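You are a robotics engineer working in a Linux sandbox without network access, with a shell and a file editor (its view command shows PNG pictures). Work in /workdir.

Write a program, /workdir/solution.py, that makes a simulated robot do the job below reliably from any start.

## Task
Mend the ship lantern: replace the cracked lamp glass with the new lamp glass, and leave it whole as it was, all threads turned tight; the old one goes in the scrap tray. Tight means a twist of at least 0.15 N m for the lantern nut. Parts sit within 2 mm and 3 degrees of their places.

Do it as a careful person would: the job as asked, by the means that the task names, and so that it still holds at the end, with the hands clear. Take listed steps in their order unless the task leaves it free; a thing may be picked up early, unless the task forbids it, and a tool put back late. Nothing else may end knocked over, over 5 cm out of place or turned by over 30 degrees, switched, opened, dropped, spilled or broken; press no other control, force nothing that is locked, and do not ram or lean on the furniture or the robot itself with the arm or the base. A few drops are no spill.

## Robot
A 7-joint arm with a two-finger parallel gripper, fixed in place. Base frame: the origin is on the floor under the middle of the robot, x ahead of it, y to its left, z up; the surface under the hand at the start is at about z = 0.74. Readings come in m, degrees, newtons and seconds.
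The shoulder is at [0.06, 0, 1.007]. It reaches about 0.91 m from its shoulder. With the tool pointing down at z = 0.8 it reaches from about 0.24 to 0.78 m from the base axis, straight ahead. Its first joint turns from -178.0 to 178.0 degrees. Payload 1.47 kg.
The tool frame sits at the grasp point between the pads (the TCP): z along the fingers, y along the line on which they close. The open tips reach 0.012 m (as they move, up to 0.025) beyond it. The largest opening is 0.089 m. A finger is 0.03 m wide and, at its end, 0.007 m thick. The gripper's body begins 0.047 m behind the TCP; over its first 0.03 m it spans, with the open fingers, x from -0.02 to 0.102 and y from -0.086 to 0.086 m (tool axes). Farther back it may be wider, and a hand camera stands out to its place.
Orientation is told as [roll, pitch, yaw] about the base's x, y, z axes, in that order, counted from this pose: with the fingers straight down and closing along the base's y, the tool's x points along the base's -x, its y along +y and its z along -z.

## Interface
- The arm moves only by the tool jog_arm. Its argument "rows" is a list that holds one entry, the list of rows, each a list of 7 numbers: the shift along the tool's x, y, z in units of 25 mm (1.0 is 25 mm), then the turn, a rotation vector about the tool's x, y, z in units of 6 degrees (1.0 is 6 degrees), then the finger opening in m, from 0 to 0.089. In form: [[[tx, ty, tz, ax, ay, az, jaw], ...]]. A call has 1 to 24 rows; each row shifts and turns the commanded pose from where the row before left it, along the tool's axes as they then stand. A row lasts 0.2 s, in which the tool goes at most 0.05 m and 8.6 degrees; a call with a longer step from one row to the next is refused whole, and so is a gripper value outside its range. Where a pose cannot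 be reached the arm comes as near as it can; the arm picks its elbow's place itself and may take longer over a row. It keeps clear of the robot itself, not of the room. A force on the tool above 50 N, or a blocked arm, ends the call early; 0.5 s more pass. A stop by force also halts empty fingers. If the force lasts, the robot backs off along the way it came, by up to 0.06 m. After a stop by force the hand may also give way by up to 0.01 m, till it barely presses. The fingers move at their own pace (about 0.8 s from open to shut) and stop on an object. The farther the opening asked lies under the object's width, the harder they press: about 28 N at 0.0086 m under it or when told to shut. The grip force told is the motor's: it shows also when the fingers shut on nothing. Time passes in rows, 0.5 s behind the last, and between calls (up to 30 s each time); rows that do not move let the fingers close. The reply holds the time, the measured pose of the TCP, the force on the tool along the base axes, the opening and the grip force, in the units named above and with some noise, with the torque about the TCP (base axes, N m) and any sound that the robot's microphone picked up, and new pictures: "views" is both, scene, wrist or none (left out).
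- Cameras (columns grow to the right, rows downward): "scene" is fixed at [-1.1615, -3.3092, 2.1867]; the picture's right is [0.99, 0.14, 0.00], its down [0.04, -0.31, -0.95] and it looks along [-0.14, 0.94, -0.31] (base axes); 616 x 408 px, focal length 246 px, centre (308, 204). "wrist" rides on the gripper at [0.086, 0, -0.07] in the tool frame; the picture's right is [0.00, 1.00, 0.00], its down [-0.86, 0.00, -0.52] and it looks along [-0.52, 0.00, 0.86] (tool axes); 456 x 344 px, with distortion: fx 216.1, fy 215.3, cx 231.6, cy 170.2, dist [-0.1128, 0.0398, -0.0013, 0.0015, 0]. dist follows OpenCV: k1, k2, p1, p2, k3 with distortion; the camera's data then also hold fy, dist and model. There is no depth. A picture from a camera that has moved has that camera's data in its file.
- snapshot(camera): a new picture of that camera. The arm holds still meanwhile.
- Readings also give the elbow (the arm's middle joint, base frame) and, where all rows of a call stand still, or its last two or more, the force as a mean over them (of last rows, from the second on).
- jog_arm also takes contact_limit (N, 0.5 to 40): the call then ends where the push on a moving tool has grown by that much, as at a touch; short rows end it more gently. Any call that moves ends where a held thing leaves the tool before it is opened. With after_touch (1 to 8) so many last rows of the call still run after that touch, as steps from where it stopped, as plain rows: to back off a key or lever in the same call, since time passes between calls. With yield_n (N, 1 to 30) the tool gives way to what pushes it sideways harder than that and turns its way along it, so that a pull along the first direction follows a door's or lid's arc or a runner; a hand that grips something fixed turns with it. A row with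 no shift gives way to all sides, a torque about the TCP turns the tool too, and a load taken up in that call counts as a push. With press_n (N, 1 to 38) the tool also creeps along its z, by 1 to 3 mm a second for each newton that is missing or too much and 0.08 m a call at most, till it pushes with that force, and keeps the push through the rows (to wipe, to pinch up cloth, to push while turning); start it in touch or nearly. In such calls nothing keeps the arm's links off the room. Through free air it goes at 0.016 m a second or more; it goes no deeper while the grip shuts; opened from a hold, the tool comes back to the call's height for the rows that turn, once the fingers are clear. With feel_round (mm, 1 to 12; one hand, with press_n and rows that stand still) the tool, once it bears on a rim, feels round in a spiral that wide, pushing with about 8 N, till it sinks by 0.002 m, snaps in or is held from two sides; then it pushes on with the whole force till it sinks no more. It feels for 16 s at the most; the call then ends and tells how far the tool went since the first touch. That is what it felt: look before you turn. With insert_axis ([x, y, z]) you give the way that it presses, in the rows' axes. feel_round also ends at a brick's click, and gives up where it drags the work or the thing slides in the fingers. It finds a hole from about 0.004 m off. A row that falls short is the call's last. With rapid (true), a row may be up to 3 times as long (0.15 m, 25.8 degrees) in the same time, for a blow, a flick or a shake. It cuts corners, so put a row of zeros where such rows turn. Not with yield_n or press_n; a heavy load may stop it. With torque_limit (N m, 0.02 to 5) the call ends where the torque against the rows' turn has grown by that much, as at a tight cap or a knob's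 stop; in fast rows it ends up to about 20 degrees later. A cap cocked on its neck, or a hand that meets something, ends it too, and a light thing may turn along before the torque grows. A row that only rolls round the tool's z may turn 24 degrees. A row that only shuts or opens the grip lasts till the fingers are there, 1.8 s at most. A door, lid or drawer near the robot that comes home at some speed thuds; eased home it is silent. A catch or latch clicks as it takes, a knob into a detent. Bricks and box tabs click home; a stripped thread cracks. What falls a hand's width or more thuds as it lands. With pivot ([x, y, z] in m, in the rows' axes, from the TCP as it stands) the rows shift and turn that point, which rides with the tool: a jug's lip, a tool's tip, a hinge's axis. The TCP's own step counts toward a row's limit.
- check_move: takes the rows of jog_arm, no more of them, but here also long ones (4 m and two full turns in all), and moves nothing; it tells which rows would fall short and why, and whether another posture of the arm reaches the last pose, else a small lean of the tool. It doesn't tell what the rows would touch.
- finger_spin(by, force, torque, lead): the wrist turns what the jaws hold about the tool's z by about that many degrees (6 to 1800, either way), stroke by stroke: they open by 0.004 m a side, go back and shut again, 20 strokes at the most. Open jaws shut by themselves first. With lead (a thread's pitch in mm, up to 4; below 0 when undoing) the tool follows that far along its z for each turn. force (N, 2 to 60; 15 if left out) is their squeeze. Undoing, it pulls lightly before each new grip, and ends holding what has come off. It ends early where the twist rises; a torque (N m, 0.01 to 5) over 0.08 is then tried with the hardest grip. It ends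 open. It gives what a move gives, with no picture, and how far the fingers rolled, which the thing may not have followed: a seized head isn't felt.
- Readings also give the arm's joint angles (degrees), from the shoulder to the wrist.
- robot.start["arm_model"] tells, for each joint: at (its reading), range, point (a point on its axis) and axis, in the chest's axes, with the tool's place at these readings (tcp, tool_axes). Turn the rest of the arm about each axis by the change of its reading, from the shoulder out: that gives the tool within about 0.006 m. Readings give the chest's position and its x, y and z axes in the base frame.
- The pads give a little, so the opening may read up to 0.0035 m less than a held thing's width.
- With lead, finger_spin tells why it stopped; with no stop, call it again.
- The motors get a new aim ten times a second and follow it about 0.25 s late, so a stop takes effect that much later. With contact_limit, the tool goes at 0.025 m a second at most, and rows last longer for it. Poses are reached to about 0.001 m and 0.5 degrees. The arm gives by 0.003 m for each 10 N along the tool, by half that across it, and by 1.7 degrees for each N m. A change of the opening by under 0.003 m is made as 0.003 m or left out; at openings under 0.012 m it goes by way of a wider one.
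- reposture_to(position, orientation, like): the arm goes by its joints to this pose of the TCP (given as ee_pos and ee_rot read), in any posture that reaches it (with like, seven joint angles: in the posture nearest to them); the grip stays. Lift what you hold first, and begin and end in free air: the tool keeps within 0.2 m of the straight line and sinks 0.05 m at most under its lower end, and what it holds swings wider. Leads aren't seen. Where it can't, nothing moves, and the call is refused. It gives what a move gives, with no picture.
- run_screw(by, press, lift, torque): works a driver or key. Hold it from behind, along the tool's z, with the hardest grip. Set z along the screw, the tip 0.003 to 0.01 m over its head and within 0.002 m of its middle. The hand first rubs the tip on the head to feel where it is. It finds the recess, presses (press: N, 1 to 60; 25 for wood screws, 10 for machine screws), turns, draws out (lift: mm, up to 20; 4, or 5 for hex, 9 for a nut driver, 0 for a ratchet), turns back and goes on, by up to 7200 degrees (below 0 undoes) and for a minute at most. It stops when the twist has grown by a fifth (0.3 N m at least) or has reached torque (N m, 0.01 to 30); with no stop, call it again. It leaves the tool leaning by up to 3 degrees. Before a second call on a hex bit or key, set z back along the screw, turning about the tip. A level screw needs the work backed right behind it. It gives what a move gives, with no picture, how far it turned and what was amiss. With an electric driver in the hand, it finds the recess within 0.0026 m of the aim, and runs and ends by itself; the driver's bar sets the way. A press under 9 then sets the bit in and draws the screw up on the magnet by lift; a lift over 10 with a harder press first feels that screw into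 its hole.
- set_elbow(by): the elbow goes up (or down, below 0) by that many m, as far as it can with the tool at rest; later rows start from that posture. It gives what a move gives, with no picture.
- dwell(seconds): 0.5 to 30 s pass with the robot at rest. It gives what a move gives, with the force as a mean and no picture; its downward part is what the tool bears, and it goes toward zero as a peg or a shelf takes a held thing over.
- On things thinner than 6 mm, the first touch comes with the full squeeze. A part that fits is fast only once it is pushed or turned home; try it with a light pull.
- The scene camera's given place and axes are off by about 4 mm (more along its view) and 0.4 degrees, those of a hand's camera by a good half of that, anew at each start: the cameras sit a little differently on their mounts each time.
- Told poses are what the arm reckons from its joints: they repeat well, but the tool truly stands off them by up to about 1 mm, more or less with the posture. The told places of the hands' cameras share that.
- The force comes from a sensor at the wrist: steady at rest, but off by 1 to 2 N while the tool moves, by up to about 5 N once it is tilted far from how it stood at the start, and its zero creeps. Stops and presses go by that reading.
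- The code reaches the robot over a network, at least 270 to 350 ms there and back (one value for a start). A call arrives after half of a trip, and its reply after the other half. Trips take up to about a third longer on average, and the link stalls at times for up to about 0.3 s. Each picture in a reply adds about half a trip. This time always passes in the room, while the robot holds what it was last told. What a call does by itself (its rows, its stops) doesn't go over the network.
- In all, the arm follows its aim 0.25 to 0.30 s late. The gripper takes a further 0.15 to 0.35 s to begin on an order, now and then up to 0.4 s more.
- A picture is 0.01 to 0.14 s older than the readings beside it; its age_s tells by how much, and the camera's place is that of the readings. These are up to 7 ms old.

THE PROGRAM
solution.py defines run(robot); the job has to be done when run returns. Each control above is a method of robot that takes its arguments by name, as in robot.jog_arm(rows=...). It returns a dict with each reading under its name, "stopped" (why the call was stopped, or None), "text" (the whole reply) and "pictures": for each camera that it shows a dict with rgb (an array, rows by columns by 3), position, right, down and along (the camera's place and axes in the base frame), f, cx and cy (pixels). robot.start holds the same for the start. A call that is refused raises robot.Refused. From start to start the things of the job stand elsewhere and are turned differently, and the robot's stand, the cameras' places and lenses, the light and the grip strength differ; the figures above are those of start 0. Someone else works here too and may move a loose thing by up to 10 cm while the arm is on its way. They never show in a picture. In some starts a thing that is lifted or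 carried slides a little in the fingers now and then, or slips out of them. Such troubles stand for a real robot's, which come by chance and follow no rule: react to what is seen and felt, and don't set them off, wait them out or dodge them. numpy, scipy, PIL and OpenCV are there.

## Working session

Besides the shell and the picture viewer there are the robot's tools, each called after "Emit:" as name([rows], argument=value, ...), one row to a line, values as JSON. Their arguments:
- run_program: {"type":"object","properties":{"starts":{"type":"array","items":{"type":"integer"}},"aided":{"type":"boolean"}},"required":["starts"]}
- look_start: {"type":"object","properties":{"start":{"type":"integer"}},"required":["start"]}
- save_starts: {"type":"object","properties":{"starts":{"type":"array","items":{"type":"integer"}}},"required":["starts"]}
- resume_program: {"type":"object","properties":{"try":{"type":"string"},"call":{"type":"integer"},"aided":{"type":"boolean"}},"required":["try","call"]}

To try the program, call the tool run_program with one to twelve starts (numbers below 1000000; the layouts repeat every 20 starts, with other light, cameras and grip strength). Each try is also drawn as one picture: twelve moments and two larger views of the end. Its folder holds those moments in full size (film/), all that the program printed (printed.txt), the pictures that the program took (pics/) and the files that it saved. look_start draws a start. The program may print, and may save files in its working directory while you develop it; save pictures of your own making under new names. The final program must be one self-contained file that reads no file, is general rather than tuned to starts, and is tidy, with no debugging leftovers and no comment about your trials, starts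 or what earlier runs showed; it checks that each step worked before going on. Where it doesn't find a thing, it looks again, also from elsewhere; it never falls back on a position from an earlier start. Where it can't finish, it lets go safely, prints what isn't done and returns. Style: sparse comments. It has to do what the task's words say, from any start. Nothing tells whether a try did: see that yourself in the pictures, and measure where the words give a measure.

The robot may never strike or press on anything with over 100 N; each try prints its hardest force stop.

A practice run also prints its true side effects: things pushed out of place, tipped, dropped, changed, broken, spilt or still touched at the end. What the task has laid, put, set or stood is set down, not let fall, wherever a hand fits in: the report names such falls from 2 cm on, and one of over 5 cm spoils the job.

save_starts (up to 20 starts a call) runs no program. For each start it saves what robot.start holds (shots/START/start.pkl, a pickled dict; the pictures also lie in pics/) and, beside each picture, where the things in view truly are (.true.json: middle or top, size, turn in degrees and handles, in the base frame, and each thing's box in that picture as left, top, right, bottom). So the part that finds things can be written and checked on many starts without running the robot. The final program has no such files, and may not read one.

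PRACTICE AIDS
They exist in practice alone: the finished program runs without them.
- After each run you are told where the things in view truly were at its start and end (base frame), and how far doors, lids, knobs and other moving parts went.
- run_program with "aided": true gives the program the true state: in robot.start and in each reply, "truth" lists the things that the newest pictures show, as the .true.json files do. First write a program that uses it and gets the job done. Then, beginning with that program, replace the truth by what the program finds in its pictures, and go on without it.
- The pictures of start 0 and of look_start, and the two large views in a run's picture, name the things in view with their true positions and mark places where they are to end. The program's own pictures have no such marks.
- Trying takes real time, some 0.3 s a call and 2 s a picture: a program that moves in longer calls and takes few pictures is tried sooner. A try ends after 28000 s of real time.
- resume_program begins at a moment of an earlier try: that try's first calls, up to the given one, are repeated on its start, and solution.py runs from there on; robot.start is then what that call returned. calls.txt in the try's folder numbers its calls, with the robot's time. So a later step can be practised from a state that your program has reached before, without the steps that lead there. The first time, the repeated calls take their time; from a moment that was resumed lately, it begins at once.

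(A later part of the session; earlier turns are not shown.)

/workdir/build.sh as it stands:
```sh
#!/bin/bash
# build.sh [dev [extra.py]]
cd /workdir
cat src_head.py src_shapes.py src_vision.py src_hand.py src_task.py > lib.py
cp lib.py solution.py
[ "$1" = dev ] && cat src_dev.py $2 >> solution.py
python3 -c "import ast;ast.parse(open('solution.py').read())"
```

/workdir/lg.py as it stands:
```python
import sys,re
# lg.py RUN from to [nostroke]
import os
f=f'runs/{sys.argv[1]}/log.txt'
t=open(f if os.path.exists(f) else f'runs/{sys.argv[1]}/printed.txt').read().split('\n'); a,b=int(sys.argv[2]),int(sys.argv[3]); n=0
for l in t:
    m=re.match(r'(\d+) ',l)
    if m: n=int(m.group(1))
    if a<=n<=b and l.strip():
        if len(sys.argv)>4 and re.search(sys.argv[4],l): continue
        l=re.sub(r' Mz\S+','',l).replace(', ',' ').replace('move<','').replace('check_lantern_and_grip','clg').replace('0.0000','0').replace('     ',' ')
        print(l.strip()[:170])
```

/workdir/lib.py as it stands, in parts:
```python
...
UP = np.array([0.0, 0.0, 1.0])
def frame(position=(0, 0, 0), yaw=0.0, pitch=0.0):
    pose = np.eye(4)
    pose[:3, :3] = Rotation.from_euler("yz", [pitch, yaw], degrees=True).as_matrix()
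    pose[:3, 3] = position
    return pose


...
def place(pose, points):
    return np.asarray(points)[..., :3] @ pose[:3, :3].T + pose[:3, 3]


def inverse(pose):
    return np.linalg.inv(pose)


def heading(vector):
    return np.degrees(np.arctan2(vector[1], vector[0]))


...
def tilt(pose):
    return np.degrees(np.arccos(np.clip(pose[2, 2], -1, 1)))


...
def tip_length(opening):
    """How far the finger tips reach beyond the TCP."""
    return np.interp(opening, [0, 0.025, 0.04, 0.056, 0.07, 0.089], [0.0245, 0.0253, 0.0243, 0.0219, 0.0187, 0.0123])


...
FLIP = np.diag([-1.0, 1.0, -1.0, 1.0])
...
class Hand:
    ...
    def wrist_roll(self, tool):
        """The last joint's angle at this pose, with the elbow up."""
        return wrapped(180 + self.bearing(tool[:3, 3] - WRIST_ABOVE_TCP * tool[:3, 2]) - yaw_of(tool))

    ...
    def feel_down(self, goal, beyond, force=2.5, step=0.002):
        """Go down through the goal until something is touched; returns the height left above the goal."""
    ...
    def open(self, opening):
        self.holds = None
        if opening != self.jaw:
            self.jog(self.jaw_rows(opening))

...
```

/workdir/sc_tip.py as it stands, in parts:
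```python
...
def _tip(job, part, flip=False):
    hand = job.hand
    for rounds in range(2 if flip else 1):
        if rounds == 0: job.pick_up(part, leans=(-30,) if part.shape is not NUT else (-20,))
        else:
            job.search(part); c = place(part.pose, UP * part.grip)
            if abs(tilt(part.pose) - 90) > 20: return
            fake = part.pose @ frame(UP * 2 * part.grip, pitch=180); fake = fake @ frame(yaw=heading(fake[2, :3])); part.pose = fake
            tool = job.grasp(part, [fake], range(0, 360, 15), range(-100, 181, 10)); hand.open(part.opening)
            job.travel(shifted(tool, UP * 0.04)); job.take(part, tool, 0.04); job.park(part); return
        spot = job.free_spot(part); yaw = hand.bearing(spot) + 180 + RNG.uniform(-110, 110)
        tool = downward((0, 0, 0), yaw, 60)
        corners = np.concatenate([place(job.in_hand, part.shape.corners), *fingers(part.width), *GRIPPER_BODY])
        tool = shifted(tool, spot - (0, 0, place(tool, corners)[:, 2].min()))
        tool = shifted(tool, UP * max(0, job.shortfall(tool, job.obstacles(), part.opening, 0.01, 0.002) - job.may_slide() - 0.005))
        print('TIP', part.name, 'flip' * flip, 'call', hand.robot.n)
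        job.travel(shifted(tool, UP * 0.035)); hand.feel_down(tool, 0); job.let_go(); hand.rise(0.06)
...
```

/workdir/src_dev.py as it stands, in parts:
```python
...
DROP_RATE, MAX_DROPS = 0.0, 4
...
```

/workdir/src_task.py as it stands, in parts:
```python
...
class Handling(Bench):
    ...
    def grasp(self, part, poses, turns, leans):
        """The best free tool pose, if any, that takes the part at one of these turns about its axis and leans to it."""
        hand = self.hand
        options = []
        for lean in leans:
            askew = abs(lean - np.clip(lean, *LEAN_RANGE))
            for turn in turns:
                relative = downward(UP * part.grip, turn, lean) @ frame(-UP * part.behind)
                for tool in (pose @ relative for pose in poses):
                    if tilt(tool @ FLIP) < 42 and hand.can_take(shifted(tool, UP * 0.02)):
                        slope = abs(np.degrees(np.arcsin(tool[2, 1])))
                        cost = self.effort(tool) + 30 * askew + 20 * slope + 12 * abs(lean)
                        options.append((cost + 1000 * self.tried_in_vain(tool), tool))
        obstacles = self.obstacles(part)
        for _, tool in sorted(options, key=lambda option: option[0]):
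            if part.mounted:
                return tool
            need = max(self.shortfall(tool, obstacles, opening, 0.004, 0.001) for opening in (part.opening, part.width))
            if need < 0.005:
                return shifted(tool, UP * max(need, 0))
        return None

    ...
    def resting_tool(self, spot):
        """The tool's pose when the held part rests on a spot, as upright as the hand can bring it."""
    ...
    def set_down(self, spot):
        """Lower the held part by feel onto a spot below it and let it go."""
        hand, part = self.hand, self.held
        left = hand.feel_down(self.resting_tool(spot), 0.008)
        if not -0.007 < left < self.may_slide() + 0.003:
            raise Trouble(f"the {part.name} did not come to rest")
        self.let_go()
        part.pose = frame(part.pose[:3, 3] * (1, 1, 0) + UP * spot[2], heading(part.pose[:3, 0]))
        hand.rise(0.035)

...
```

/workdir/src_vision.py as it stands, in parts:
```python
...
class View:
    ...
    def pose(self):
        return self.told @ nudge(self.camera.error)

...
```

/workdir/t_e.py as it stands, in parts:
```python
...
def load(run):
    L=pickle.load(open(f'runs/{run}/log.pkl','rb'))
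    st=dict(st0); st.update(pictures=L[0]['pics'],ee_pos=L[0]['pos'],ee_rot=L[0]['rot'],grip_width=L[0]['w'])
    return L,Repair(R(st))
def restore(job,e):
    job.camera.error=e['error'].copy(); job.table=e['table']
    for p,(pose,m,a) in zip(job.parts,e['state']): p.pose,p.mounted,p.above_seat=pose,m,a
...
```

Emit:
run_program(starts=[2,9,3,4,5,18,10,15], aided=true)

```text
start 2: the program ran to its end; ended at 354 s after 132 calls; force stops 0; side effects: none; picture: runs/019_start2/film.png
truly, at the start (base frame, m): ship lantern middle [0.412, -0.546, 0.799], turned -130.0 degrees; new lamp glass middle [0.558, -0.338, 0.777], turned 64.0 degrees; lantern hood middle [0.412, -0.546, 0.86], turned -130.0 degrees; lantern nut middle [0.446, -0.505, 0.851], turned -130.0 degrees; lantern nut middle [0.378, -0.586, 0.851], turned -130.0 degrees; cracked lamp glass middle [0.412, -0.546, 0.801], turned -130.0 degrees; scrap tray top [0.315, -0.705, 0.744], turned -151.0 degrees
truly, at the end (base frame, m): ship lantern middle [0.411, -0.546, 0.799], turned -130.0 degrees; new lamp glass middle [0.558, -0.338, 0.777], turned 64.0 degrees; lantern hood middle [0.183, -0.37, 0.764], turned 119.0 degrees; lantern nut middle [0.365, -0.33, 0.747], turned 111.0 degrees; lantern nut middle [0.213, -0.565, 0.747], turned 105.0 degrees; cracked lamp glass middle [0.412, -0.545, 0.801], turned -130.0 degrees; scrap tray top [0.315, -0.705, 0.744], turned -151.0 degrees; scrap tray middle [0.315, -0.705, 0.754], turned -151.0 degrees
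SLID hood call 104 [-0.9 -0.1  0.2] 2.8
TIP hood  call 104
EXAM pic 23 hood (array([ 0.182, -0.37 ,  0.763]), 121) true ([0.183, -0.37, 0.764], 118)
  trouble the fingers cannot get at the hood call 117
EXAM pic 26 hood (array([ 0.182, -0.37 ,  0.762]), 121) true ([0.183, -0.37, 0.764], 118)
  trouble the fingers cannot get at the hood call 124
EXAM pic 29 hood (array([ 0.182, -0.37 ,  0.763]), 120) true ([0.183, -0.37, 0.764], 118)
  trouble the fingers cannot get at the hood call 131
  FAILED hood 348.0
stopped because scenario. Not done: the cracked glass is not in the tray; the new glass is not fitted; the hood is not refitted; a nut is not tightene

start 9: the program ran to its end; ended at 346 s after 131 calls; force stops 0; side effects: none; picture: runs/019_start9/film.png
truly, at the start (base frame, m): ship lantern middle [0.423, -0.567, 0.799], turned -167.0 degrees; new lamp glass middle [0.606, -0.371, 0.777], turned 50.0 degrees; lantern hood middle [0.423, -0.567, 0.86], turned -167.0 degrees; lantern nut middle [0.475, -0.555, 0.851], turned -167.0 degrees; lantern nut middle [0.371, -0.579, 0.851], turned -167.0 degrees; cracked lamp glass middle [0.423, -0.567, 0.801], turned -167.0 degrees; scrap tray top [0.293, -0.761, 0.744], turned -122.0 degrees
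truly, at the end (base frame, m): ship lantern middle [0.423, -0.567, 0.799], turned -167.0 degrees; new lamp glass middle [0.606, -0.371, 0.777], turned 50.0 degrees; lantern hood middle [0.286, -0.383, 0.764], turned -91.0 degrees; lantern nut middle [0.4, -0.348, 0.747], turned 87.0 degrees; lantern nut middle [0.244, -0.549, 0.747], turned 76.0 degrees; cracked lamp glass middle [0.423, -0.567, 0.801], turned -167.0 degrees; scrap tray top [0.293, -0.761, 0.744], turned -122.0 degrees; scrap tray middle [0.293, -0.761, 0.754], turned -122.0 degrees
SLID hood call 104 [ 0.1  0.9 -0.3] 3.1
TIP hood  call 104
EXAM pic 23 hood (array([ 0.286, -0.384,  0.763]), 119) true ([0.286, -0.383, 0.764], 118)
  trouble the fingers cannot get at the hood call 116
EXAM pic 26 hood (array([ 0.286, -0.384,  0.763]), 119) true ([0.286, -0.383, 0.764], 118)
  trouble the fingers cannot get at the hood call 123
EXAM pic 29 hood (array([ 0.287, -0.384,  0.763]), 119) true ([0.286, -0.383, 0.764], 118)
  trouble the fingers cannot get at the hood call 130
  FAILED hood 340.0
stopped because scenario. Not done: the cracked glass is not in the tray; the new glass is not fitted; the hood is not refitted; a nut is not tightene

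start 3: the program ran to its end; ended at 386 s after 168 calls; force stops 0; side effects: none; picture: runs/019_start3/film.png
truly, at the start (base frame, m): ship lantern middle [0.436, -0.564, 0.799], turned -113.0 degrees; new lamp glass middle [0.603, -0.371, 0.777], turned 43.0 degrees; lantern hood middle [0.436, -0.564, 0.86], turned -113.0 degrees; lantern nut middle [0.457, -0.515, 0.851], turned -113.0 degrees; lantern nut middle [0.415, -0.613, 0.851], turned -113.0 degrees; cracked lamp glass middle [0.436, -0.564, 0.801], turned -113.0 degrees; scrap tray top [0.27, -0.756, 0.744], turned -127.0 degrees
truly, at the end (base frame, m): ship lantern middle [0.436, -0.564, 0.799], turned -113.0 degrees; new lamp glass middle [0.272, -0.418, 0.777], turned -36.0 degrees; lantern hood middle [0.436, -0.564, 0.86], turned -113.0 degrees; lantern nut middle [0.457, -0.515, 0.851], turned -113.0 degrees; lantern nut middle [0.415, -0.613, 0.851], turned -113.0 degrees; cracked lamp glass middle [0.436, -0.564, 0.801], turned -113.0 degrees; scrap tray top [0.27, -0.756, 0.744], turned -127.0 degrees; scrap tray middle [0.27, -0.756, 0.754], turned -127.0 degrees
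TIP new glass  call 25
EXAM pic 10 new glass (array([ 0.21 , -0.431,  0.767]), 90) true ([0.21, -0.431, 0.768], 90)
EXAM pic 13 new glass (array([ 0.271, -0.419,  0.778]), 1) true ([0.271, -0.419, 0.777], 0)
  SETTLED new glass 125.5
TIP new glass  call 64
EXAM pic 18 new glass (array([ 0.258, -0.432,  0.767]), 90) true ([0.258, -0.432, 0.768], 90)
EXAM pic 21 new glass (array([ 0.272, -0.419,  0.777]), 0) true ([0.272, -0.418, 0.777], 180)
  SETTLED new glass 212.7
TIP new glass  call 101
EXAM pic 26 new glass (array([ 0.257, -0.424,  0.767]), 89) true ([0.257, -0.424, 0.768], 90)
EXAM pic 29 new glass (array([ 0.271, -0.416,  0.777]), 0) true None
  SETTLED new glass 297.2
TIP new glass  call 138
EXAM pic 34 new glass (array([ 0.193, -0.448,  0.768]), 89) true ([0.193, -0.448, 0.768], 90)
EXAM pic 37 new glass (array([ 0.272, -0.418,  0.777]), 0) true ([0.272, -0.418, 0.777], 180)
  SETTLED new glass 385.9

start 4: the program ran to its end; ended at 356 s after 132 calls; force stops 0; side effects: none; picture: runs/019_start4/film.png
truly, at the start (base frame, m): ship lantern middle [0.475, -0.515, 0.799], turned -109.0 degrees; new lamp glass middle [0.657, -0.368, 0.777], turned 59.0 degrees; lantern hood middle [0.475, -0.515, 0.86], turned -109.0 degrees; lantern nut middle [0.493, -0.465, 0.851], turned -109.0 degrees; lantern nut middle [0.457, -0.565, 0.851], turned -109.0 degrees; cracked lamp glass middle [0.475, -0.515, 0.801], turned -109.0 degrees; scrap tray top [0.237, -0.67, 0.744], turned -156.0 degrees; scrap tray middle [0.237, -0.67, 0.754], turned -156.0 degrees
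truly, at the end (base frame, m): ship lantern middle [0.475, -0.515, 0.799], turned -109.0 degrees; new lamp glass middle [0.657, -0.368, 0.777], turned 59.0 degrees; lantern hood middle [0.278, -0.328, 0.764], turned 118.0 degrees; lantern nut middle [0.42, -0.344, 0.747], turned 146.0 degrees; lantern nut middle [0.266, -0.447, 0.747], turned 137.0 degrees; cracked lamp glass middle [0.475, -0.515, 0.801], turned -109.0 degrees; scrap tray top [0.237, -0.67, 0.744], turned -156.0 degrees; scrap tray middle [0.237, -0.67, 0.754], turned -156.0 degrees
SLID hood call 105 [-1.1  0.6  0.3] 3.7
TIP hood  call 105
EXAM pic 23 hood (array([ 0.278, -0.328,  0.763]), 121) true ([0.278, -0.328, 0.764], 118)
  trouble the fingers cannot get at the hood call 117
EXAM pic 26 hood (array([ 0.277, -0.329,  0.76 ]), 122) true ([0.278, -0.328, 0.764], 118)
  trouble the fingers cannot get at the hood call 124
EXAM pic 29 hood (array([ 0.278, -0.329,  0.761]), 121) true ([0.278, -0.328, 0.764], 118)
  trouble the fingers cannot get at the hood call 131
  FAILED hood 349.7
stopped because scenario. Not done: the cracked glass is not in the tray; the new glass is not fitted; the hood is not refitted; a nut is not tightene

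start 5: the program ran to its end; ended at 346 s after 136 calls; force stops 0; side effects: none; picture: runs/019_start5/film.png
truly, at the start (base frame, m): ship lantern middle [0.43, -0.568, 0.799], turned -159.0 degrees; new lamp glass middle [0.602, -0.319, 0.777], turned 55.0 degrees; lantern hood middle [0.43, -0.568, 0.86], turned -159.0 degrees; lantern nut middle [0.479, -0.549, 0.851], turned -159.0 degrees; lantern nut middle [0.38, -0.587, 0.851], turned -159.0 degrees; cracked lamp glass middle [0.43, -0.568, 0.801], turned -159.0 degrees; scrap tray top [0.238, -0.717, 0.744], turned -115.0 degrees
truly, at the end (base frame, m): ship lantern middle [0.43, -0.568, 0.799], turned -158.0 degrees; new lamp glass middle [0.602, -0.319, 0.777], turned 55.0 degrees; lantern hood middle [0.277, -0.392, 0.766], turned -66.0 degrees; lantern nut middle [0.235, -0.527, 0.747], turned 86.0 degrees; cracked lamp glass middle [0.43, -0.568, 0.801], turned -158.0 degrees; scrap tray top [0.238, -0.717, 0.744], turned -115.0 degrees; scrap tray middle [0.238, -0.717, 0.754], turned -115.0 degrees
SLID hood call 104 [-1.5 -0.2  0.5] 2.9
TIP hood  call 104
EXAM pic 23 hood (array([ 0.25 , -0.393,  0.764]), 115) true ([0.25, -0.393, 0.764], 118)
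  trouble the hood did not come to rest call 124
  trouble the hood did not come to rest call 127
  trouble the hood did not come to rest call 130
  FAILED hood 332.9
stopped because scenario. Not done: the cracked glass is not in the tray; the new glass is not fitted; the hood is not refitted; a nut is not tightene

start 18: the program ran to its end; ended at 350 s after 129 calls; force stops 0; side effects: none; picture: runs/019_start18/film.png
truly, at the start (base frame, m): ship lantern middle [0.446, -0.545, 0.799], turned -150.0 degrees; new lamp glass middle [0.683, -0.341, 0.777], turned 50.0 degrees; lantern hood middle [0.446, -0.545, 0.86], turned -150.0 degrees; lantern nut middle [0.492, -0.519, 0.851], turned -150.0 degrees; lantern nut middle [0.4, -0.572, 0.851], turned -150.0 degrees; cracked lamp glass middle [0.446, -0.545, 0.801], turned -150.0 degrees; scrap tray top [0.225, -0.72, 0.744], turned -104.0 degrees
truly, at the end (base frame, m): ship lantern middle [0.446, -0.545, 0.799], turned -150.0 degrees; new lamp glass middle [0.683, -0.341, 0.777], turned 50.0 degrees; lantern hood middle [0.303, -0.322, 0.764], turned -104.0 degrees; lantern nut middle [0.422, -0.326, 0.747], turned 115.0 degrees; lantern nut middle [0.272, -0.445, 0.747], turned 93.0 degrees; cracked lamp glass middle [0.446, -0.545, 0.801], turned -150.0 degrees; scrap tray top [0.225, -0.72, 0.744], turned -104.0 degrees
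SLID hood call 103 [-1.   0.5  0. ] 3.7
TIP hood  call 103
EXAM pic 23 hood (array([ 0.304, -0.323,  0.764]), 120) true ([0.303, -0.322, 0.764], 118)
  trouble the fingers cannot get at the hood call 114
EXAM pic 26 hood (array([ 0.304, -0.323,  0.763]), 120) true ([0.303, -0.322, 0.764], 118)
  trouble the fingers cannot get at the hood call 121
EXAM pic 29 hood (array([ 0.304, -0.323,  0.763]), 120) true ([0.303, -0.322, 0.764], 118)
  trouble the fingers cannot get at the hood call 128
  FAILED hood 343.9
stopped because scenario. Not done: the cracked glass is not in the tray; the new glass is not fitted; the hood is not refitted; a nut is not tightene

start 10: the program ran to its end; ended at 265 s after 100 calls; force stops 0; side effects: none; picture: runs/019_start10/film.png
truly, at the start (base frame, m): ship lantern middle [0.463, -0.523, 0.799], turned -143.0 degrees; new lamp glass middle [0.595, -0.297, 0.777], turned 11.0 degrees; lantern hood middle [0.463, -0.523, 0.86], turned -143.0 degrees; lantern nut middle [0.505, -0.491, 0.851], turned -143.0 degrees; lantern nut middle [0.42, -0.554, 0.851], turned -143.0 degrees; cracked lamp glass middle [0.463, -0.523, 0.801], turned -143.0 degrees; scrap tray top [0.257, -0.654, 0.744], turned -142.0 degrees
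truly, at the end (base frame, m): ship lantern middle [0.463, -0.523, 0.799], turned -143.0 degrees; new lamp glass middle [0.595, -0.297, 0.777], turned 11.0 degrees; lantern hood middle [0.464, -0.182, 0.767], turned -114.0 degrees; lantern nut middle [0.395, -0.313, 0.747], turned 115.0 degrees; lantern nut middle [0.285, -0.393, 0.747], turned 98.0 degrees; cracked lamp glass middle [0.463, -0.522, 0.801], turned -143.0 degrees; scrap tray top [0.257, -0.654, 0.744], turned -142.0 degrees
stopped because the fingers cannot get at the hood. Not done: the cracked glass is not in the tray; the new glass is not fitted; the hood is not refit

start 15: the program ran to its end; ended at 263 s after 99 calls; force stops 0; side effects: none; picture: runs/019_start15/film.png
truly, at the start (base frame, m): ship lantern middle [0.445, -0.536, 0.799], turned -160.0 degrees; new lamp glass middle [0.623, -0.298, 0.777], turned 17.0 degrees; lantern hood middle [0.445, -0.536, 0.86], turned -160.0 degrees; lantern nut middle [0.494, -0.517, 0.851], turned -160.0 degrees; lantern nut middle [0.395, -0.554, 0.851], turned -160.0 degrees; cracked lamp glass middle [0.445, -0.536, 0.801], turned -160.0 degrees; scrap tray top [0.306, -0.734, 0.744], turned -131.0 degrees
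truly, at the end (base frame, m): ship lantern middle [0.445, -0.535, 0.799], turned -159.0 degrees; new lamp glass middle [0.623, -0.298, 0.777], turned 17.0 degrees; lantern hood middle [0.251, -0.395, 0.767], turned -154.0 degrees; lantern nut middle [0.376, -0.326, 0.747], turned 93.0 degrees; lantern nut middle [0.265, -0.536, 0.747], turned 88.0 degrees; cracked lamp glass middle [0.445, -0.535, 0.801], turned -159.0 degrees; scrap tray top [0.306, -0.734, 0.744], turned -131.0 degrees; scrap tray middle [0.306, -0.734, 0.754], turned -131.0 degrees
stopped because the fingers cannot get at the hood. Not done: the cracked glass is not in the tray; the new glass is not fitted; the hood is not refit
```

```bash
cd /workdir; python3 lg.py 019_start5 108 136 | cut -c1-190; python3 ov.py 019_start5 22,23 2; cp my/a.png my/b.png;  python3 ov.py 019_start2 22,23 2; python3 -c "
import cv2,numpy as np
cv2.imwrite('my/a.png',cv2.resize(np.vstack([cv2.imread('my/b.png'),cv2.imread('my/a.png')]),None,fx=.7,fy=.7))"
```

```text
108 280s open<let_go<_tip [0.2367 -0.3946 0.7819] [0.2 60.0 -168.8] F[-0.1 -0.6 0.9] w0.0525/0 J[-53 35 -41 127 80 86 -159]
109 282s rise<_tip<SCENARIO [0.2366 -0.3935 0.8422] [0.2 60.0 -168.9] F[0.4 -0.3 0.5] w0.0525/0 J[-50 25 -45 129 73 85 -152]
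110 284s open<survey_views<search [0.237 -0.3936 0.8423] [0.2 60.0 -168.8] F[0.5 -0.4 0.6] w0.0888/0 J[-50 25 -45 129 73 85 -152]
111 287s travel<survey_views<search [0.345 -0.4824 1.0705] [-0.3 27.0 120.6] F[-0.6 -0.1 0.7] w0.0888/0 J[-49 -4 -10 114 -1 42 0]
112 PIC 21 survey_views<search<retrieve [0.345 -0.4821 1.0704] w0.0888 F[-0.6 0.0 0.5]
TRUE hood[0.25 -0.393 0.764] y-78 t118
113 292s travel<look_round<search [0.2582 -0.3877 0.8883] [0.0 0.1 -143.0] F[-0.6 -0.2 0.0] w0.0888/0 J[-47 -1 -16 131 0 49 -100]
114 PIC 22 look_round<search<retrieve [0.2582 -0.3877 0.8883] w0.0888 F[-0.4 -0.3 0.1]
115 296s roll_to<look_round<search [0.2577 -0.3881 0.8882] [0.0 -0.1 17.0] F[-0.5 -0.3 0.3] w0.0888/0 J[-46 -1 -18 131 0 49 100]
116 PIC 23 look_round<search<retrieve [0.2577 -0.3881 0.8882] w0.0888 F[-0.2 -0.4 0.4]
EXAM pic 23 hood (array([ 0.25  -0.393  0.764]) 115) true ([0.25 -0.393 0.764] 118)
117 302s open<retrieve<_settle [0.2577 -0.3881 0.8882] [0.0 -0.1 17.2] F[-0.4 -0.3 0.2] w0.0521/0 J[-46 -1 -18 131 0 49 100]
118 304s travel<retrieve<_settle [0.2317 -0.3964 0.8689] [-0.2 -5.6 10.6] F[-0.5 -0.4 0.7] w0.0521/0 J[-48 0 -20 135 8 44 95]
119 304s take<retrieve<_settle [0.2315 -0.3966 0.869] [-0.3 -5.6 10.5] F[-0.5 -0.2 0.4] w0.0521/0 J[-48 0 -20 135 8 44 95]
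120 310s feel_down<take<retrieve [0.2319 -0.3975 0.7682] [-0.1 -5.5 10.6] F[-0.6 -0.4 0.3] w0.0521/0 J[-53 15 -15 137 19 28 86]
121 311s grip<take<retrieve [0.2317 -0.3972 0.7678] [-0.1 -5.5 10.6] F[-0.5 -0.4 0.3] w0.0317/27 J[-53 15 -15 137 19 28 86]
122 313s rise<take<retrieve [0.2321 -0.3971 0.7899] [-0.1 -5.4 10.6] F[-0.8 -0.4 -1.1] w0.0317/26 J[-52 11 -16 137 16 32 88]
123 316s travel<carry_over<park [0.2342 -0.3968 0.8379] [-0.4 59.8 23.7] F[-2.0 0.7 -1.4] w0.0317/26 J[-24 26 -19 121 -48 73 144]
124 320s feel_down<set_down<park [0.2333 -0.3966 0.8112] [-0.4 59.7 23.7] F[-2.1 1.1 -1.2] w0.0317/26 J[-26 29 -17 120 -48 71 146]
trouble the hood did not come to rest call 124
125 321s rise<get_clear<_settle [0.2329 -0.3966 0.8311] [-0.4 59.6 23.7] F[-2.2 1.0 -1.4] w0.0317/27 J[-26 26 -17 121 -48 72 145]
126 323s travel<carry_over<park [0.218 -0.3827 0.8372] [-0.2 59.8 23.2] F[-2.0 0.9 -1.3] w0.0317/26 J[-25 23 -18 125 -49 73 146]
127 326s feel_down<set_down<park [0.2188 -0.3833 0.8111] [-0.3 59.8 23.1] F[-2.0 0.6 -1.5] w0.0317/27 J[-26 27 -18 124 -49 70 148]
trouble the hood did not come to rest call 127
128 328s rise<get_clear<_settle [0.2184 -0.3829 0.8311] [-0.2 59.8 23.1] F[-2.0 0.6 -1.7] w0.0317/26 J[-25 24 -18 125 -49 72 146]
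129 329s travel<carry_over<park [0.2033 -0.3697 0.8369] [-0.2 59.8 22.0] F[-2.2 0.8 -1.6] w0.0317/26 J[-24 21 -18 128 -49 73 147]
130 333s feel_down<set_down<park [0.2032 -0.3698 0.8104] [-0.2 59.9 22.0] F[-1.8 0.8 -1.5] w0.0317/27 J[-25 25 -18 128 -48 70 149]
trouble the hood did not come to rest call 130
FAILED hood 332.9
131 335s travel<carry_over<park [0.2493 -0.41 0.8377] [0.1 59.8 25.6] F[-1.9 0.8 -1.4] w0.0317/27 J[-25 28 -18 117 -48 73 142]
132 338s feel_down<set_down<park [0.2482 -0.4096 0.8115] [0.1 59.8 25.6] F[-2.0 0.9 -1.1] w0.0317/27 J[-26 31 -17 117 -49 71 145]
133 341s feel_down<give_up [0.2479 -0.4098 0.7994] [0.1 59.8 25.6] F[-2.1 1.2 0.3] w0.0317/26 J[-27 33 -17 117 -48 70 145] TOUCH
134 342s feel_down<give_up [0.2479 -0.4098 0.7994] [0.1 59.8 25.6] F[-2.0 0.8 0.3] w0.0317/26 J[-26 33 -17 117 -48 70 145] TOUCH
135 344s open<give_up [0.2479 -0.4098 0.7994] [0.1 59.8 25.6] F[-2.0 0.9 0.4] w0.0455/0 J[-26 33 -17 117 -48 70 145]
136 346s rise<give_up [0.2486 -0.4095 0.8593] [0.1 59.7 25.6] F[-2.1 0.8 0.0] w0.0455/0 J[-25 25 -18 118 -48 75 141]
stopped because scenario. Not done: the cracked glass is not in the tray; the new glass is not fitted; the hood is not refitted; a nut is not tightened; a nut is not tigh
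```

View /workdir/my/a.png

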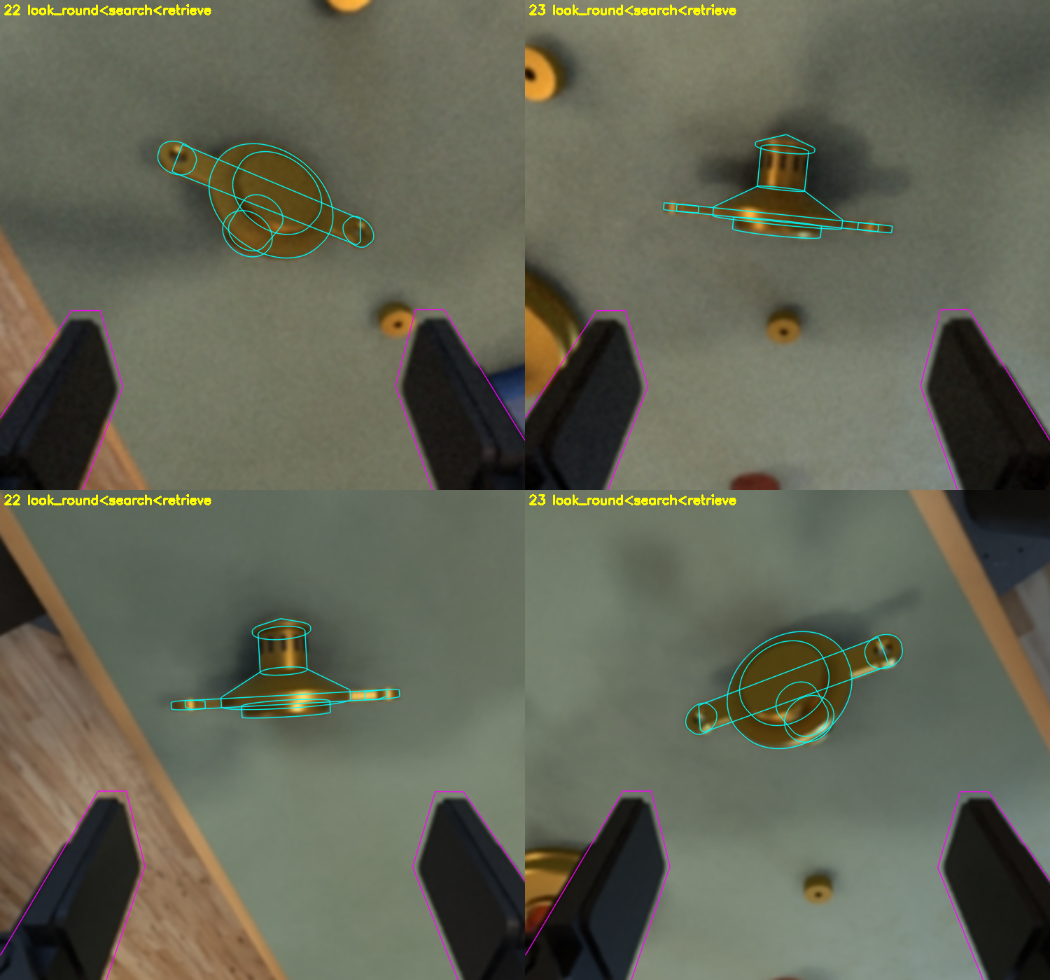

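View /workdir/runs/019_start5/film.png

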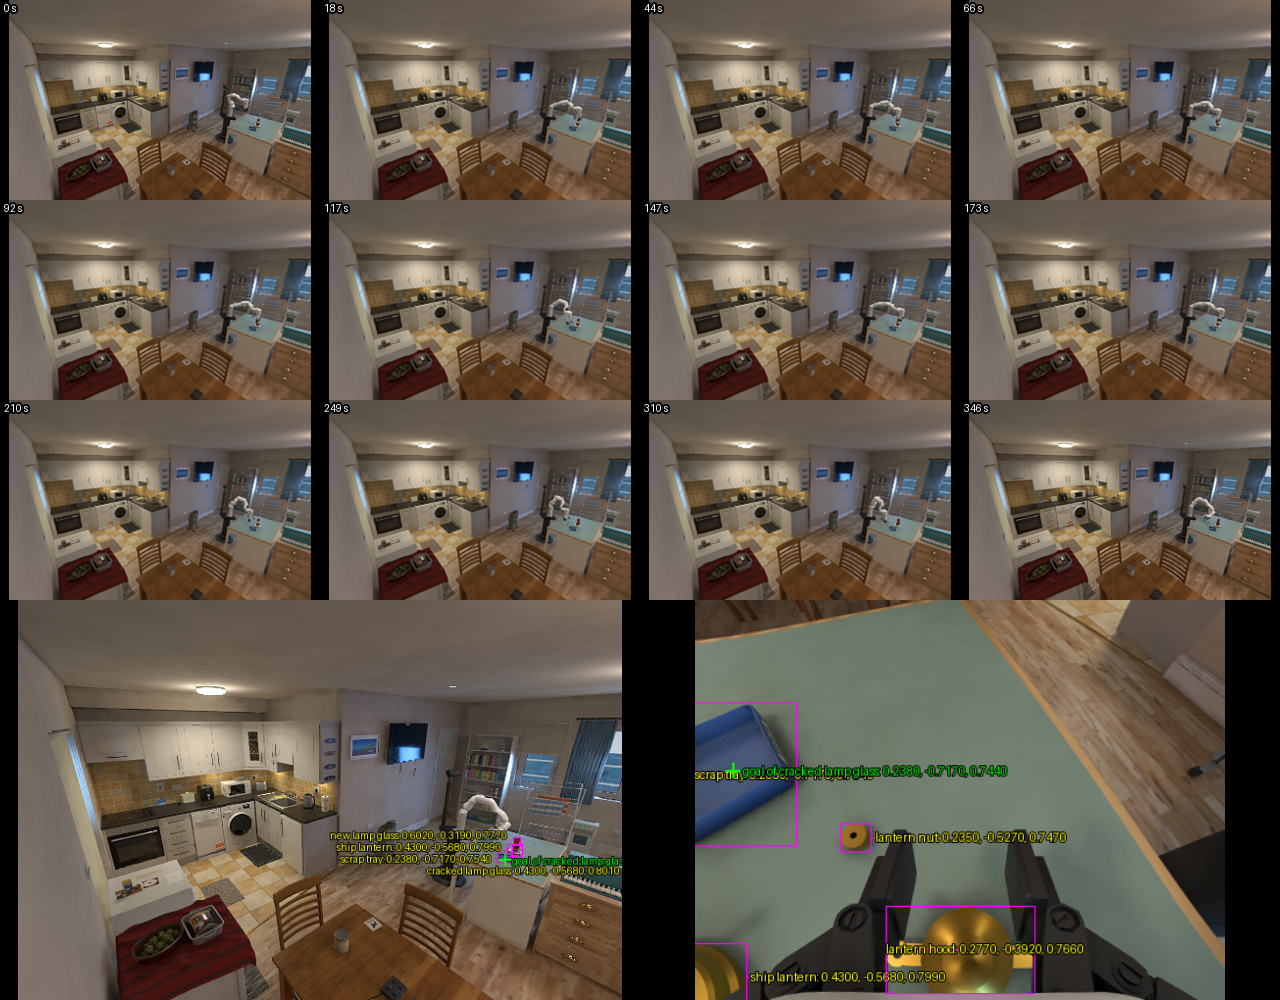

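```bash
cd /workdir; python3 - <<'E'
def sub(f,a,b):
    s=open(f).read(); assert s.count(a)==1,(f,a,s.count(a)); open(f,'w').write(s.replace(a,b))
sub('src_task.py','''        left = hand.feel_down(self.resting_tool(spot), 0.008)
        if not -0.007 < left <''','''        left = hand.feel_down(self.resting_tool(spot), 0.03)
        if not -0.028 < left <''')
sub('src_task.py','''            if need < 0.005:
''','''            if need < max(tip_length(part.width) - part.behind - 0.005, 0.005):
''')
E
./build.sh; python3 - <<'E'
from t_e import *
for run in '019_start2 019_start9 019_start4 019_start5 019_start18'.split():
    L,job=load(run)
    l=[l for l in L if 'examine' in l][0]; e=l['examine']; restore(job,e); part=job.hood
    poses=[part.pose@frame(yaw=heading(part.pose[2,:3]))]
    t=job.grasp(part,poses,range(0,360,15),range(-100,181,10))
    if t is None: print(run,None); continue
    print(run,np.round(t[:3,3],4),round(tilt(t@FLIP)),round(job.hand.wrist_roll(t)),'rel',round(tilt(inverse(part.pose)@t@FLIP)),'grip in tool',np.round(place(inverse(t)@part.pose,UP*part.grip)*1000,1), 'ears in tool',np.round((inverse(t)@part.pose)[:3,0],2))
E
```

```text
019_start2 [ 0.1989 -0.3603  0.7708] 21 -86 rel 100 grip in tool [ 3.9  0.  18.1] ears in tool [ 0.01 -1.   -0.04]
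019_start9 [ 0.2655 -0.3866  0.7717] 29 96 rel 90 grip in tool [ 5.6 -0.  17.9] ears in tool [-0.   -0.96 -0.27]
019_start4 [ 0.2977 -0.3205  0.7712] 31 -58 rel 90 grip in tool [ 5.9 -0.  18. ] ears in tool [ 0.   -0.96  0.27]
019_start5 [ 0.2281 -0.3973  0.771 ] 35 83 rel 80 grip in tool [ 5.2 -0.  15.3] ears in tool [ 0.01 -1.    0.06]
019_start18 [ 0.2848 -0.3188  0.7708] 20 127 rel 100 grip in tool [ 3.3  0.  17. ] ears in tool [ 0.01 -1.   -0.06]
```

```bash
cd /workdir; sed -i "s/leans=(-30,) if part.shape is not NUT else (-20,))/leans=(-30, -25) if part.shape is not NUT else (-20,))/; s/KINDS = .*/KINDS = ['nut', 'hood']/" sc_tip.py; ./build.sh dev sc_tip.py
```

```text
(no output)
```

Emit:
run_program(starts=[2,9,3,4,5,18], aided=true)

```text
start 2: the program ran to its end; ended at 451 s after 171 calls; force stops 0; side effects: none; picture: runs/020_start2/film.png
truly, at the start (base frame, m): ship lantern middle [0.412, -0.546, 0.799], turned -130.0 degrees; new lamp glass middle [0.558, -0.338, 0.777], turned 64.0 degrees; lantern hood middle [0.412, -0.546, 0.86], turned -130.0 degrees; lantern nut middle [0.446, -0.505, 0.851], turned -130.0 degrees; lantern nut middle [0.378, -0.586, 0.851], turned -130.0 degrees; cracked lamp glass middle [0.412, -0.546, 0.801], turned -130.0 degrees; scrap tray top [0.315, -0.705, 0.744], turned -151.0 degrees
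truly, at the end (base frame, m): ship lantern middle [0.412, -0.546, 0.799], turned -130.0 degrees; new lamp glass middle [0.558, -0.338, 0.777], turned 64.0 degrees; lantern hood middle [0.192, -0.36, 0.767], turned 111.0 degrees; lantern nut middle [0.365, -0.33, 0.747], turned 110.0 degrees; lantern nut middle [0.213, -0.566, 0.747], turned 104.0 degrees; cracked lamp glass middle [0.412, -0.546, 0.801], turned -130.0 degrees; scrap tray top [0.315, -0.705, 0.744], turned -151.0 degrees; scrap tray middle [0.315, -0.705, 0.754], turned -151.0 degrees
SLID hood call 103 [-0.2  0.5  0.1] 3.3
TIP hood  call 103
EXAM pic 23 hood (array([ 0.192, -0.367,  0.761]), 121) true ([0.193, -0.365, 0.764], 118)
EXAM pic 26 hood (array([ 0.177, -0.373,  0.767]), 0) true ([0.177, -0.372, 0.767], 0)
  SETTLED hood 356.1
SLID hood call 141 [ 0.3 -0.5 -0.2] 2.4
TIP hood  call 141
EXAM pic 31 hood (array([ 0.194, -0.371,  0.763]), 120) true ([0.195, -0.371, 0.764], 118)
EXAM pic 34 hood (array([ 0.192, -0.36 ,  0.768]), 0) true ([0.192, -0.36, 0.767], 0)
  SETTLED hood 450.6

start 9: the program ran to its end; ended at 329 s after 141 calls; force stops 0; side effects: none; picture: runs/020_start9/film.png
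truly, at the start (base frame, m): ship lantern middle [0.423, -0.567, 0.799], turned -167.0 degrees; new lamp glass middle [0.606, -0.371, 0.777], turned 50.0 degrees; lantern hood middle [0.423, -0.567, 0.86], turned -167.0 degrees; lantern nut middle [0.475, -0.555, 0.851], turned -167.0 degrees; lantern nut middle [0.371, -0.579, 0.851], turned -167.0 degrees; cracked lamp glass middle [0.423, -0.567, 0.801], turned -167.0 degrees; scrap tray top [0.293, -0.761, 0.744], turned -122.0 degrees
truly, at the end (base frame, m): ship lantern middle [0.423, -0.567, 0.799], turned -167.0 degrees; new lamp glass middle [0.606, -0.371, 0.777], turned 50.0 degrees; lantern hood middle [0.423, -0.567, 0.86], turned -167.0 degrees; lantern nut middle [0.474, -0.555, 0.851], turned -167.0 degrees; lantern nut middle [0.282, -0.557, 0.747], turned -81.0 degrees; cracked lamp glass middle [0.423, -0.567, 0.801], turned -167.0 degrees; scrap tray top [0.293, -0.761, 0.744], turned -122.0 degrees; scrap tray middle [0.293, -0.761, 0.754], turned -122.0 degrees
SLID nut call 55 [ 2.4 -0.3 -1. ] 0.0
TIP nut  call 55
EXAM pic 14 nut (array([ 0.249, -0.568,  0.753]), 92) true ([0.25, -0.567, 0.752], 90)
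EXAM pic 17 nut (array([ 0.224, -0.483,  0.748]), 2) true ([0.224, -0.482, 0.747], 0)
  SETTLED nut 199.6
SLID nut call 91 [ 2.7 -0.1 -1.2] 0.0
TIP nut flip call 91
EXAM pic 22 nut (array([ 0.261, -0.547,  0.752]), 90) true ([0.264, -0.546, 0.752], 90)
EXAM pic 25 nut (array([ 0.268, -0.478,  0.747]), 3) true ([0.267, -0.477, 0.747], 0)
  SETTLED nut 282.8
TIP nut  call 129
EXAM pic 30 nut (array([ 0.282, -0.558,  0.747]), 4) true ([0.282, -0.557, 0.747], 0)
  SETTLED nut 328.8

start 3: the program ran to its end; ended at 380 s after 152 calls; force stops 0; side effects: none; picture: runs/020_start3/film.png
truly, at the start (base frame, m): ship lantern middle [0.436, -0.564, 0.799], turned -113.0 degrees; new lamp glass middle [0.603, -0.371, 0.777], turned 43.0 degrees; lantern hood middle [0.436, -0.564, 0.86], turned -113.0 degrees; lantern nut middle [0.457, -0.515, 0.851], turned -113.0 degrees; lantern nut middle [0.415, -0.613, 0.851], turned -113.0 degrees; cracked lamp glass middle [0.436, -0.564, 0.801], turned -113.0 degrees; scrap tray top [0.27, -0.756, 0.744], turned -127.0 degrees
truly, at the end (base frame, m): ship lantern middle [0.436, -0.565, 0.799], turned -112.0 degrees; new lamp glass middle [0.603, -0.371, 0.777], turned 43.0 degrees; lantern hood middle [0.164, -0.557, 0.767], turned -83.0 degrees; lantern nut middle [0.416, -0.366, 0.747], turned 145.0 degrees; lantern nut middle [0.288, -0.431, 0.747], turned 140.0 degrees; cracked lamp glass middle [0.436, -0.565, 0.801], turned -112.0 degrees; scrap tray middle [0.27, -0.756, 0.754], turned -127.0 degrees
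SLID hood call 105 [-0.2  0.7  0.2] 3.8
TIP hood  call 105
EXAM pic 23 hood (array([ 0.102, -0.608,  0.764]), 121) true ([0.103, -0.607, 0.764], 118)
EXAM pic 26 hood (array([ 0.226, -0.534,  0.767]), 0) true ([0.226, -0.534, 0.767], 0)
  SETTLED hood 347.1
SLID hood call 144 [ 0.8 -0.3  0.4] 3.1
TIP hood  call 144
REAL SLIP hood call 145
stopped because it slipped out of the fingers. Not done: the cracked glass is not in the tray; the new glass is not fitted; the hood is not refitted;

start 4: the program ran to its end; ended at 502 s after 210 calls; force stops 0; side effects: none; picture: runs/020_start4/film.png
truly, at the start (base frame, m): ship lantern middle [0.475, -0.515, 0.799], turned -109.0 degrees; new lamp glass middle [0.657, -0.368, 0.777], turned 59.0 degrees; lantern hood middle [0.475, -0.515, 0.86], turned -109.0 degrees; lantern nut middle [0.493, -0.465, 0.851], turned -109.0 degrees; lantern nut middle [0.457, -0.565, 0.851], turned -109.0 degrees; cracked lamp glass middle [0.475, -0.515, 0.801], turned -109.0 degrees; scrap tray top [0.237, -0.67, 0.744], turned -156.0 degrees; scrap tray middle [0.237, -0.67, 0.754], turned -156.0 degrees
truly, at the end (base frame, m): ship lantern middle [0.475, -0.515, 0.799], turned -110.0 degrees; new lamp glass middle [0.657, -0.368, 0.777], turned 59.0 degrees; lantern hood middle [0.475, -0.515, 0.86], turned -110.0 degrees; lantern nut middle [0.435, -0.342, 0.747], turned -155.0 degrees; cracked lamp glass middle [0.475, -0.515, 0.801], turned -110.0 degrees; scrap tray top [0.237, -0.67, 0.744], turned -156.0 degrees; scrap tray middle [0.237, -0.67, 0.754], turned -156.0 degrees
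TIP nut  call 54
EXAM pic 14 nut (array([ 0.361, -0.3  ,  0.751]), 89) true ([0.362, -0.3, 0.752], 90)
EXAM pic 17 nut (array([ 0.501, -0.309,  0.747]), 1) true ([0.5, -0.309, 0.747], 0)
  SETTLED nut 207.5
TIP nut flip call 90
EXAM pic 22 nut (array([ 0.494, -0.309,  0.751]), 89) true ([0.494, -0.309, 0.752], 90)
EXAM pic 25 nut (array([ 0.435, -0.337,  0.744]), 4) true None
EXAM pic 28 nut (array([ 0.476, -0.333,  0.746]), 178) true None
EXAM pic 31 nut (array([ 0.433, -0.341,  0.751]), 91) true ([0.433, -0.341, 0.752], 90)
EXAM pic 34 nut (array([ 0.436, -0.338,  0.746]), 2) true ([0.436, -0.338, 0.747], 0)
  SETTLED nut 410.9
TIP nut  call 180
EXAM pic 39 nut (array([ 0.48 , -0.333,  0.751]), 89) true ([0.48, -0.333, 0.752], 90)
EXAM pic 42 nut (array([ 0.435, -0.342,  0.746]), 3) true ([0.435, -0.342, 0.747], 0)
  SETTLED nut 501.3

start 5: the program ran to its end; ended at 770 s after 336 calls; force stops 0; side effects: none; picture: runs/020_start5/film.png
truly, at the start (base frame, m): ship lantern middle [0.43, -0.568, 0.799], turned -159.0 degrees; new lamp glass middle [0.602, -0.319, 0.777], turned 55.0 degrees; lantern hood middle [0.43, -0.568, 0.86], turned -159.0 degrees; lantern nut middle [0.479, -0.549, 0.851], turned -159.0 degrees; lantern nut middle [0.38, -0.587, 0.851], turned -159.0 degrees; cracked lamp glass middle [0.43, -0.568, 0.801], turned -159.0 degrees; scrap tray top [0.238, -0.717, 0.744], turned -115.0 degrees
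truly, at the end (base frame, m): ship lantern middle [0.429, -0.568, 0.799], turned -159.0 degrees; new lamp glass middle [0.602, -0.319, 0.777], turned 55.0 degrees; lantern hood middle [0.429, -0.568, 0.86], turned -159.0 degrees; lantern nut middle [0.246, -0.488, 0.747], turned -1.0 degrees; cracked lamp glass middle [0.429, -0.568, 0.801], turned -159.0 degrees; scrap tray top [0.238, -0.717, 0.744], turned -115.0 degrees; scrap tray middle [0.238, -0.717, 0.754], turned -115.0 degrees
TIP nut  call 54
EXAM pic 14 nut (array([ 0.243, -0.543,  0.753]), 92) true ([0.242, -0.543, 0.752], 90)
EXAM pic 17 nut (array([ 0.233, -0.481,  0.747]), 2) true ([0.232, -0.481, 0.747], 0)
  SETTLED nut 202.8
SLID nut call 91 [ 2.3 -0.7 -0.9] 0.0
TIP nut flip call 91
EXAM pic 22 nut (array([ 0.24 , -0.545,  0.753]), 92) true ([0.24, -0.545, 0.752], 90)
EXAM pic 25 nut (array([ 0.249, -0.486,  0.747]), 179) true None
EXAM pic 28 nut (array([ 0.251, -0.486,  0.751]), 91) true ([0.253, -0.486, 0.752], 90)
EXAM pic 31 nut (array([ 0.233, -0.526,  0.747]), 179) true None
EXAM pic 34 nut (array([ 0.248, -0.485,  0.751]), 90) true ([0.25, -0.484, 0.752], 90)
EXAM pic 37 nut (array([ 0.23 , -0.529,  0.747]), 176) true None
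EXAM pic 40 nut (array([ 0.248, -0.485,  0.751]), 90) true ([0.248, -0.485, 0.752], 90)
EXAM pic 43 nut (array([ 0.248, -0.486,  0.747]), 1) true ([0.248, -0.486, 0.747], 0)
  SETTLED nut 526.4
TIP nut  call 235
EXAM pic 48 nut (array([ 0.224, -0.538,  0.751]), 90) true ([0.222, -0.54, 0.752], 90)
EXAM pic 51 nut (array([ 0.248, -0.487,  0.747]), 178) true ([0.247, -0.487, 0.747], 180)
EXAM pic 54 nut (array([ 0.246, -0.485,  0.751]), 90) true ([0.248, -0.483, 0.752], 90)
EXAM pic 57 nut (array([ 0.234, -0.526,  0.747]), 180) true ([0.234, -0.526, 0.747], 180)
EXAM pic 60 nut (array([ 0.25 , -0.485,  0.752]), 90) true ([0.249, -0.485, 0.752], 90)
EXAM pic 63 nut (array([ 0.246, -0.488,  0.747]), 2) true ([0.246, -0.488, 0.747], 0)
  SETTLED nut 769.2

start 18: the program ran to its end; ended at 548 s after 230 calls; force stops 0; side effects: none; picture: runs/020_start18/film.png
truly, at the start (base frame, m): ship lantern middle [0.446, -0.545, 0.799], turned -150.0 degrees; new lamp glass middle [0.683, -0.341, 0.777], turned 50.0 degrees; lantern hood middle [0.446, -0.545, 0.86], turned -150.0 degrees; lantern nut middle [0.492, -0.519, 0.851], turned -150.0 degrees; lantern nut middle [0.4, -0.572, 0.851], turned -150.0 degrees; cracked lamp glass middle [0.446, -0.545, 0.801], turned -150.0 degrees; scrap tray top [0.225, -0.72, 0.744], turned -104.0 degrees
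truly, at the end (base frame, m): ship lantern middle [0.446, -0.545, 0.799], turned -150.0 degrees; new lamp glass middle [0.683, -0.341, 0.777], turned 50.0 degrees; lantern hood middle [0.446, -0.545, 0.86], turned -150.0 degrees; lantern nut middle [0.255, -0.481, 0.747], turned 137.0 degrees; cracked lamp glass middle [0.446, -0.545, 0.801], turned -150.0 degrees; scrap tray top [0.225, -0.72, 0.744], turned -104.0 degrees; scrap tray middle [0.225, -0.72, 0.754], turned -104.0 degrees
TIP nut  call 54
EXAM pic 14 nut (array([ 0.266, -0.369,  0.751]), 90) true ([0.266, -0.369, 0.752], 90)
EXAM pic 17 nut (array([ 0.252, -0.487,  0.747]), 2) true ([0.252, -0.486, 0.747], 0)
  SETTLED nut 212.8
TIP nut flip call 92
EXAM pic 22 nut (array([ 0.272, -0.472,  0.751]), 91) true ([0.272, -0.471, 0.752], 90)
EXAM pic 25 nut (array([ 0.254, -0.484,  0.747]), 178) true ([0.253, -0.484, 0.747], 180)
EXAM pic 28 nut (array([ 0.266, -0.463,  0.751]), 90) true ([0.267, -0.461, 0.752], 90)
EXAM pic 31 nut (array([ 0.254, -0.484,  0.747]), 175) true ([0.254, -0.483, 0.747], 180)
EXAM pic 34 nut (array([ 0.27 , -0.463,  0.752]), 90) true ([0.27, -0.463, 0.752], 90)
EXAM pic 37 nut (array([ 0.264, -0.466,  0.747]), 2) true ([0.264, -0.466, 0.747], 0)
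  SETTLED nut 459.1
TIP nut  call 200
EXAM pic 42 nut (array([ 0.248, -0.5  ,  0.751]), 91) true ([0.247, -0.5, 0.752], 90)
EXAM pic 45 nut (array([ 0.256, -0.482,  0.747]), 2) true ([0.255, -0.481, 0.747], 0)
  SETTLED nut 547.8
```

```bash
cd /workdir
echo "DROP_RATE = 0.012" > sc_drop.py; ./build.sh dev sc_drop.py
```

```text
(no output)
```

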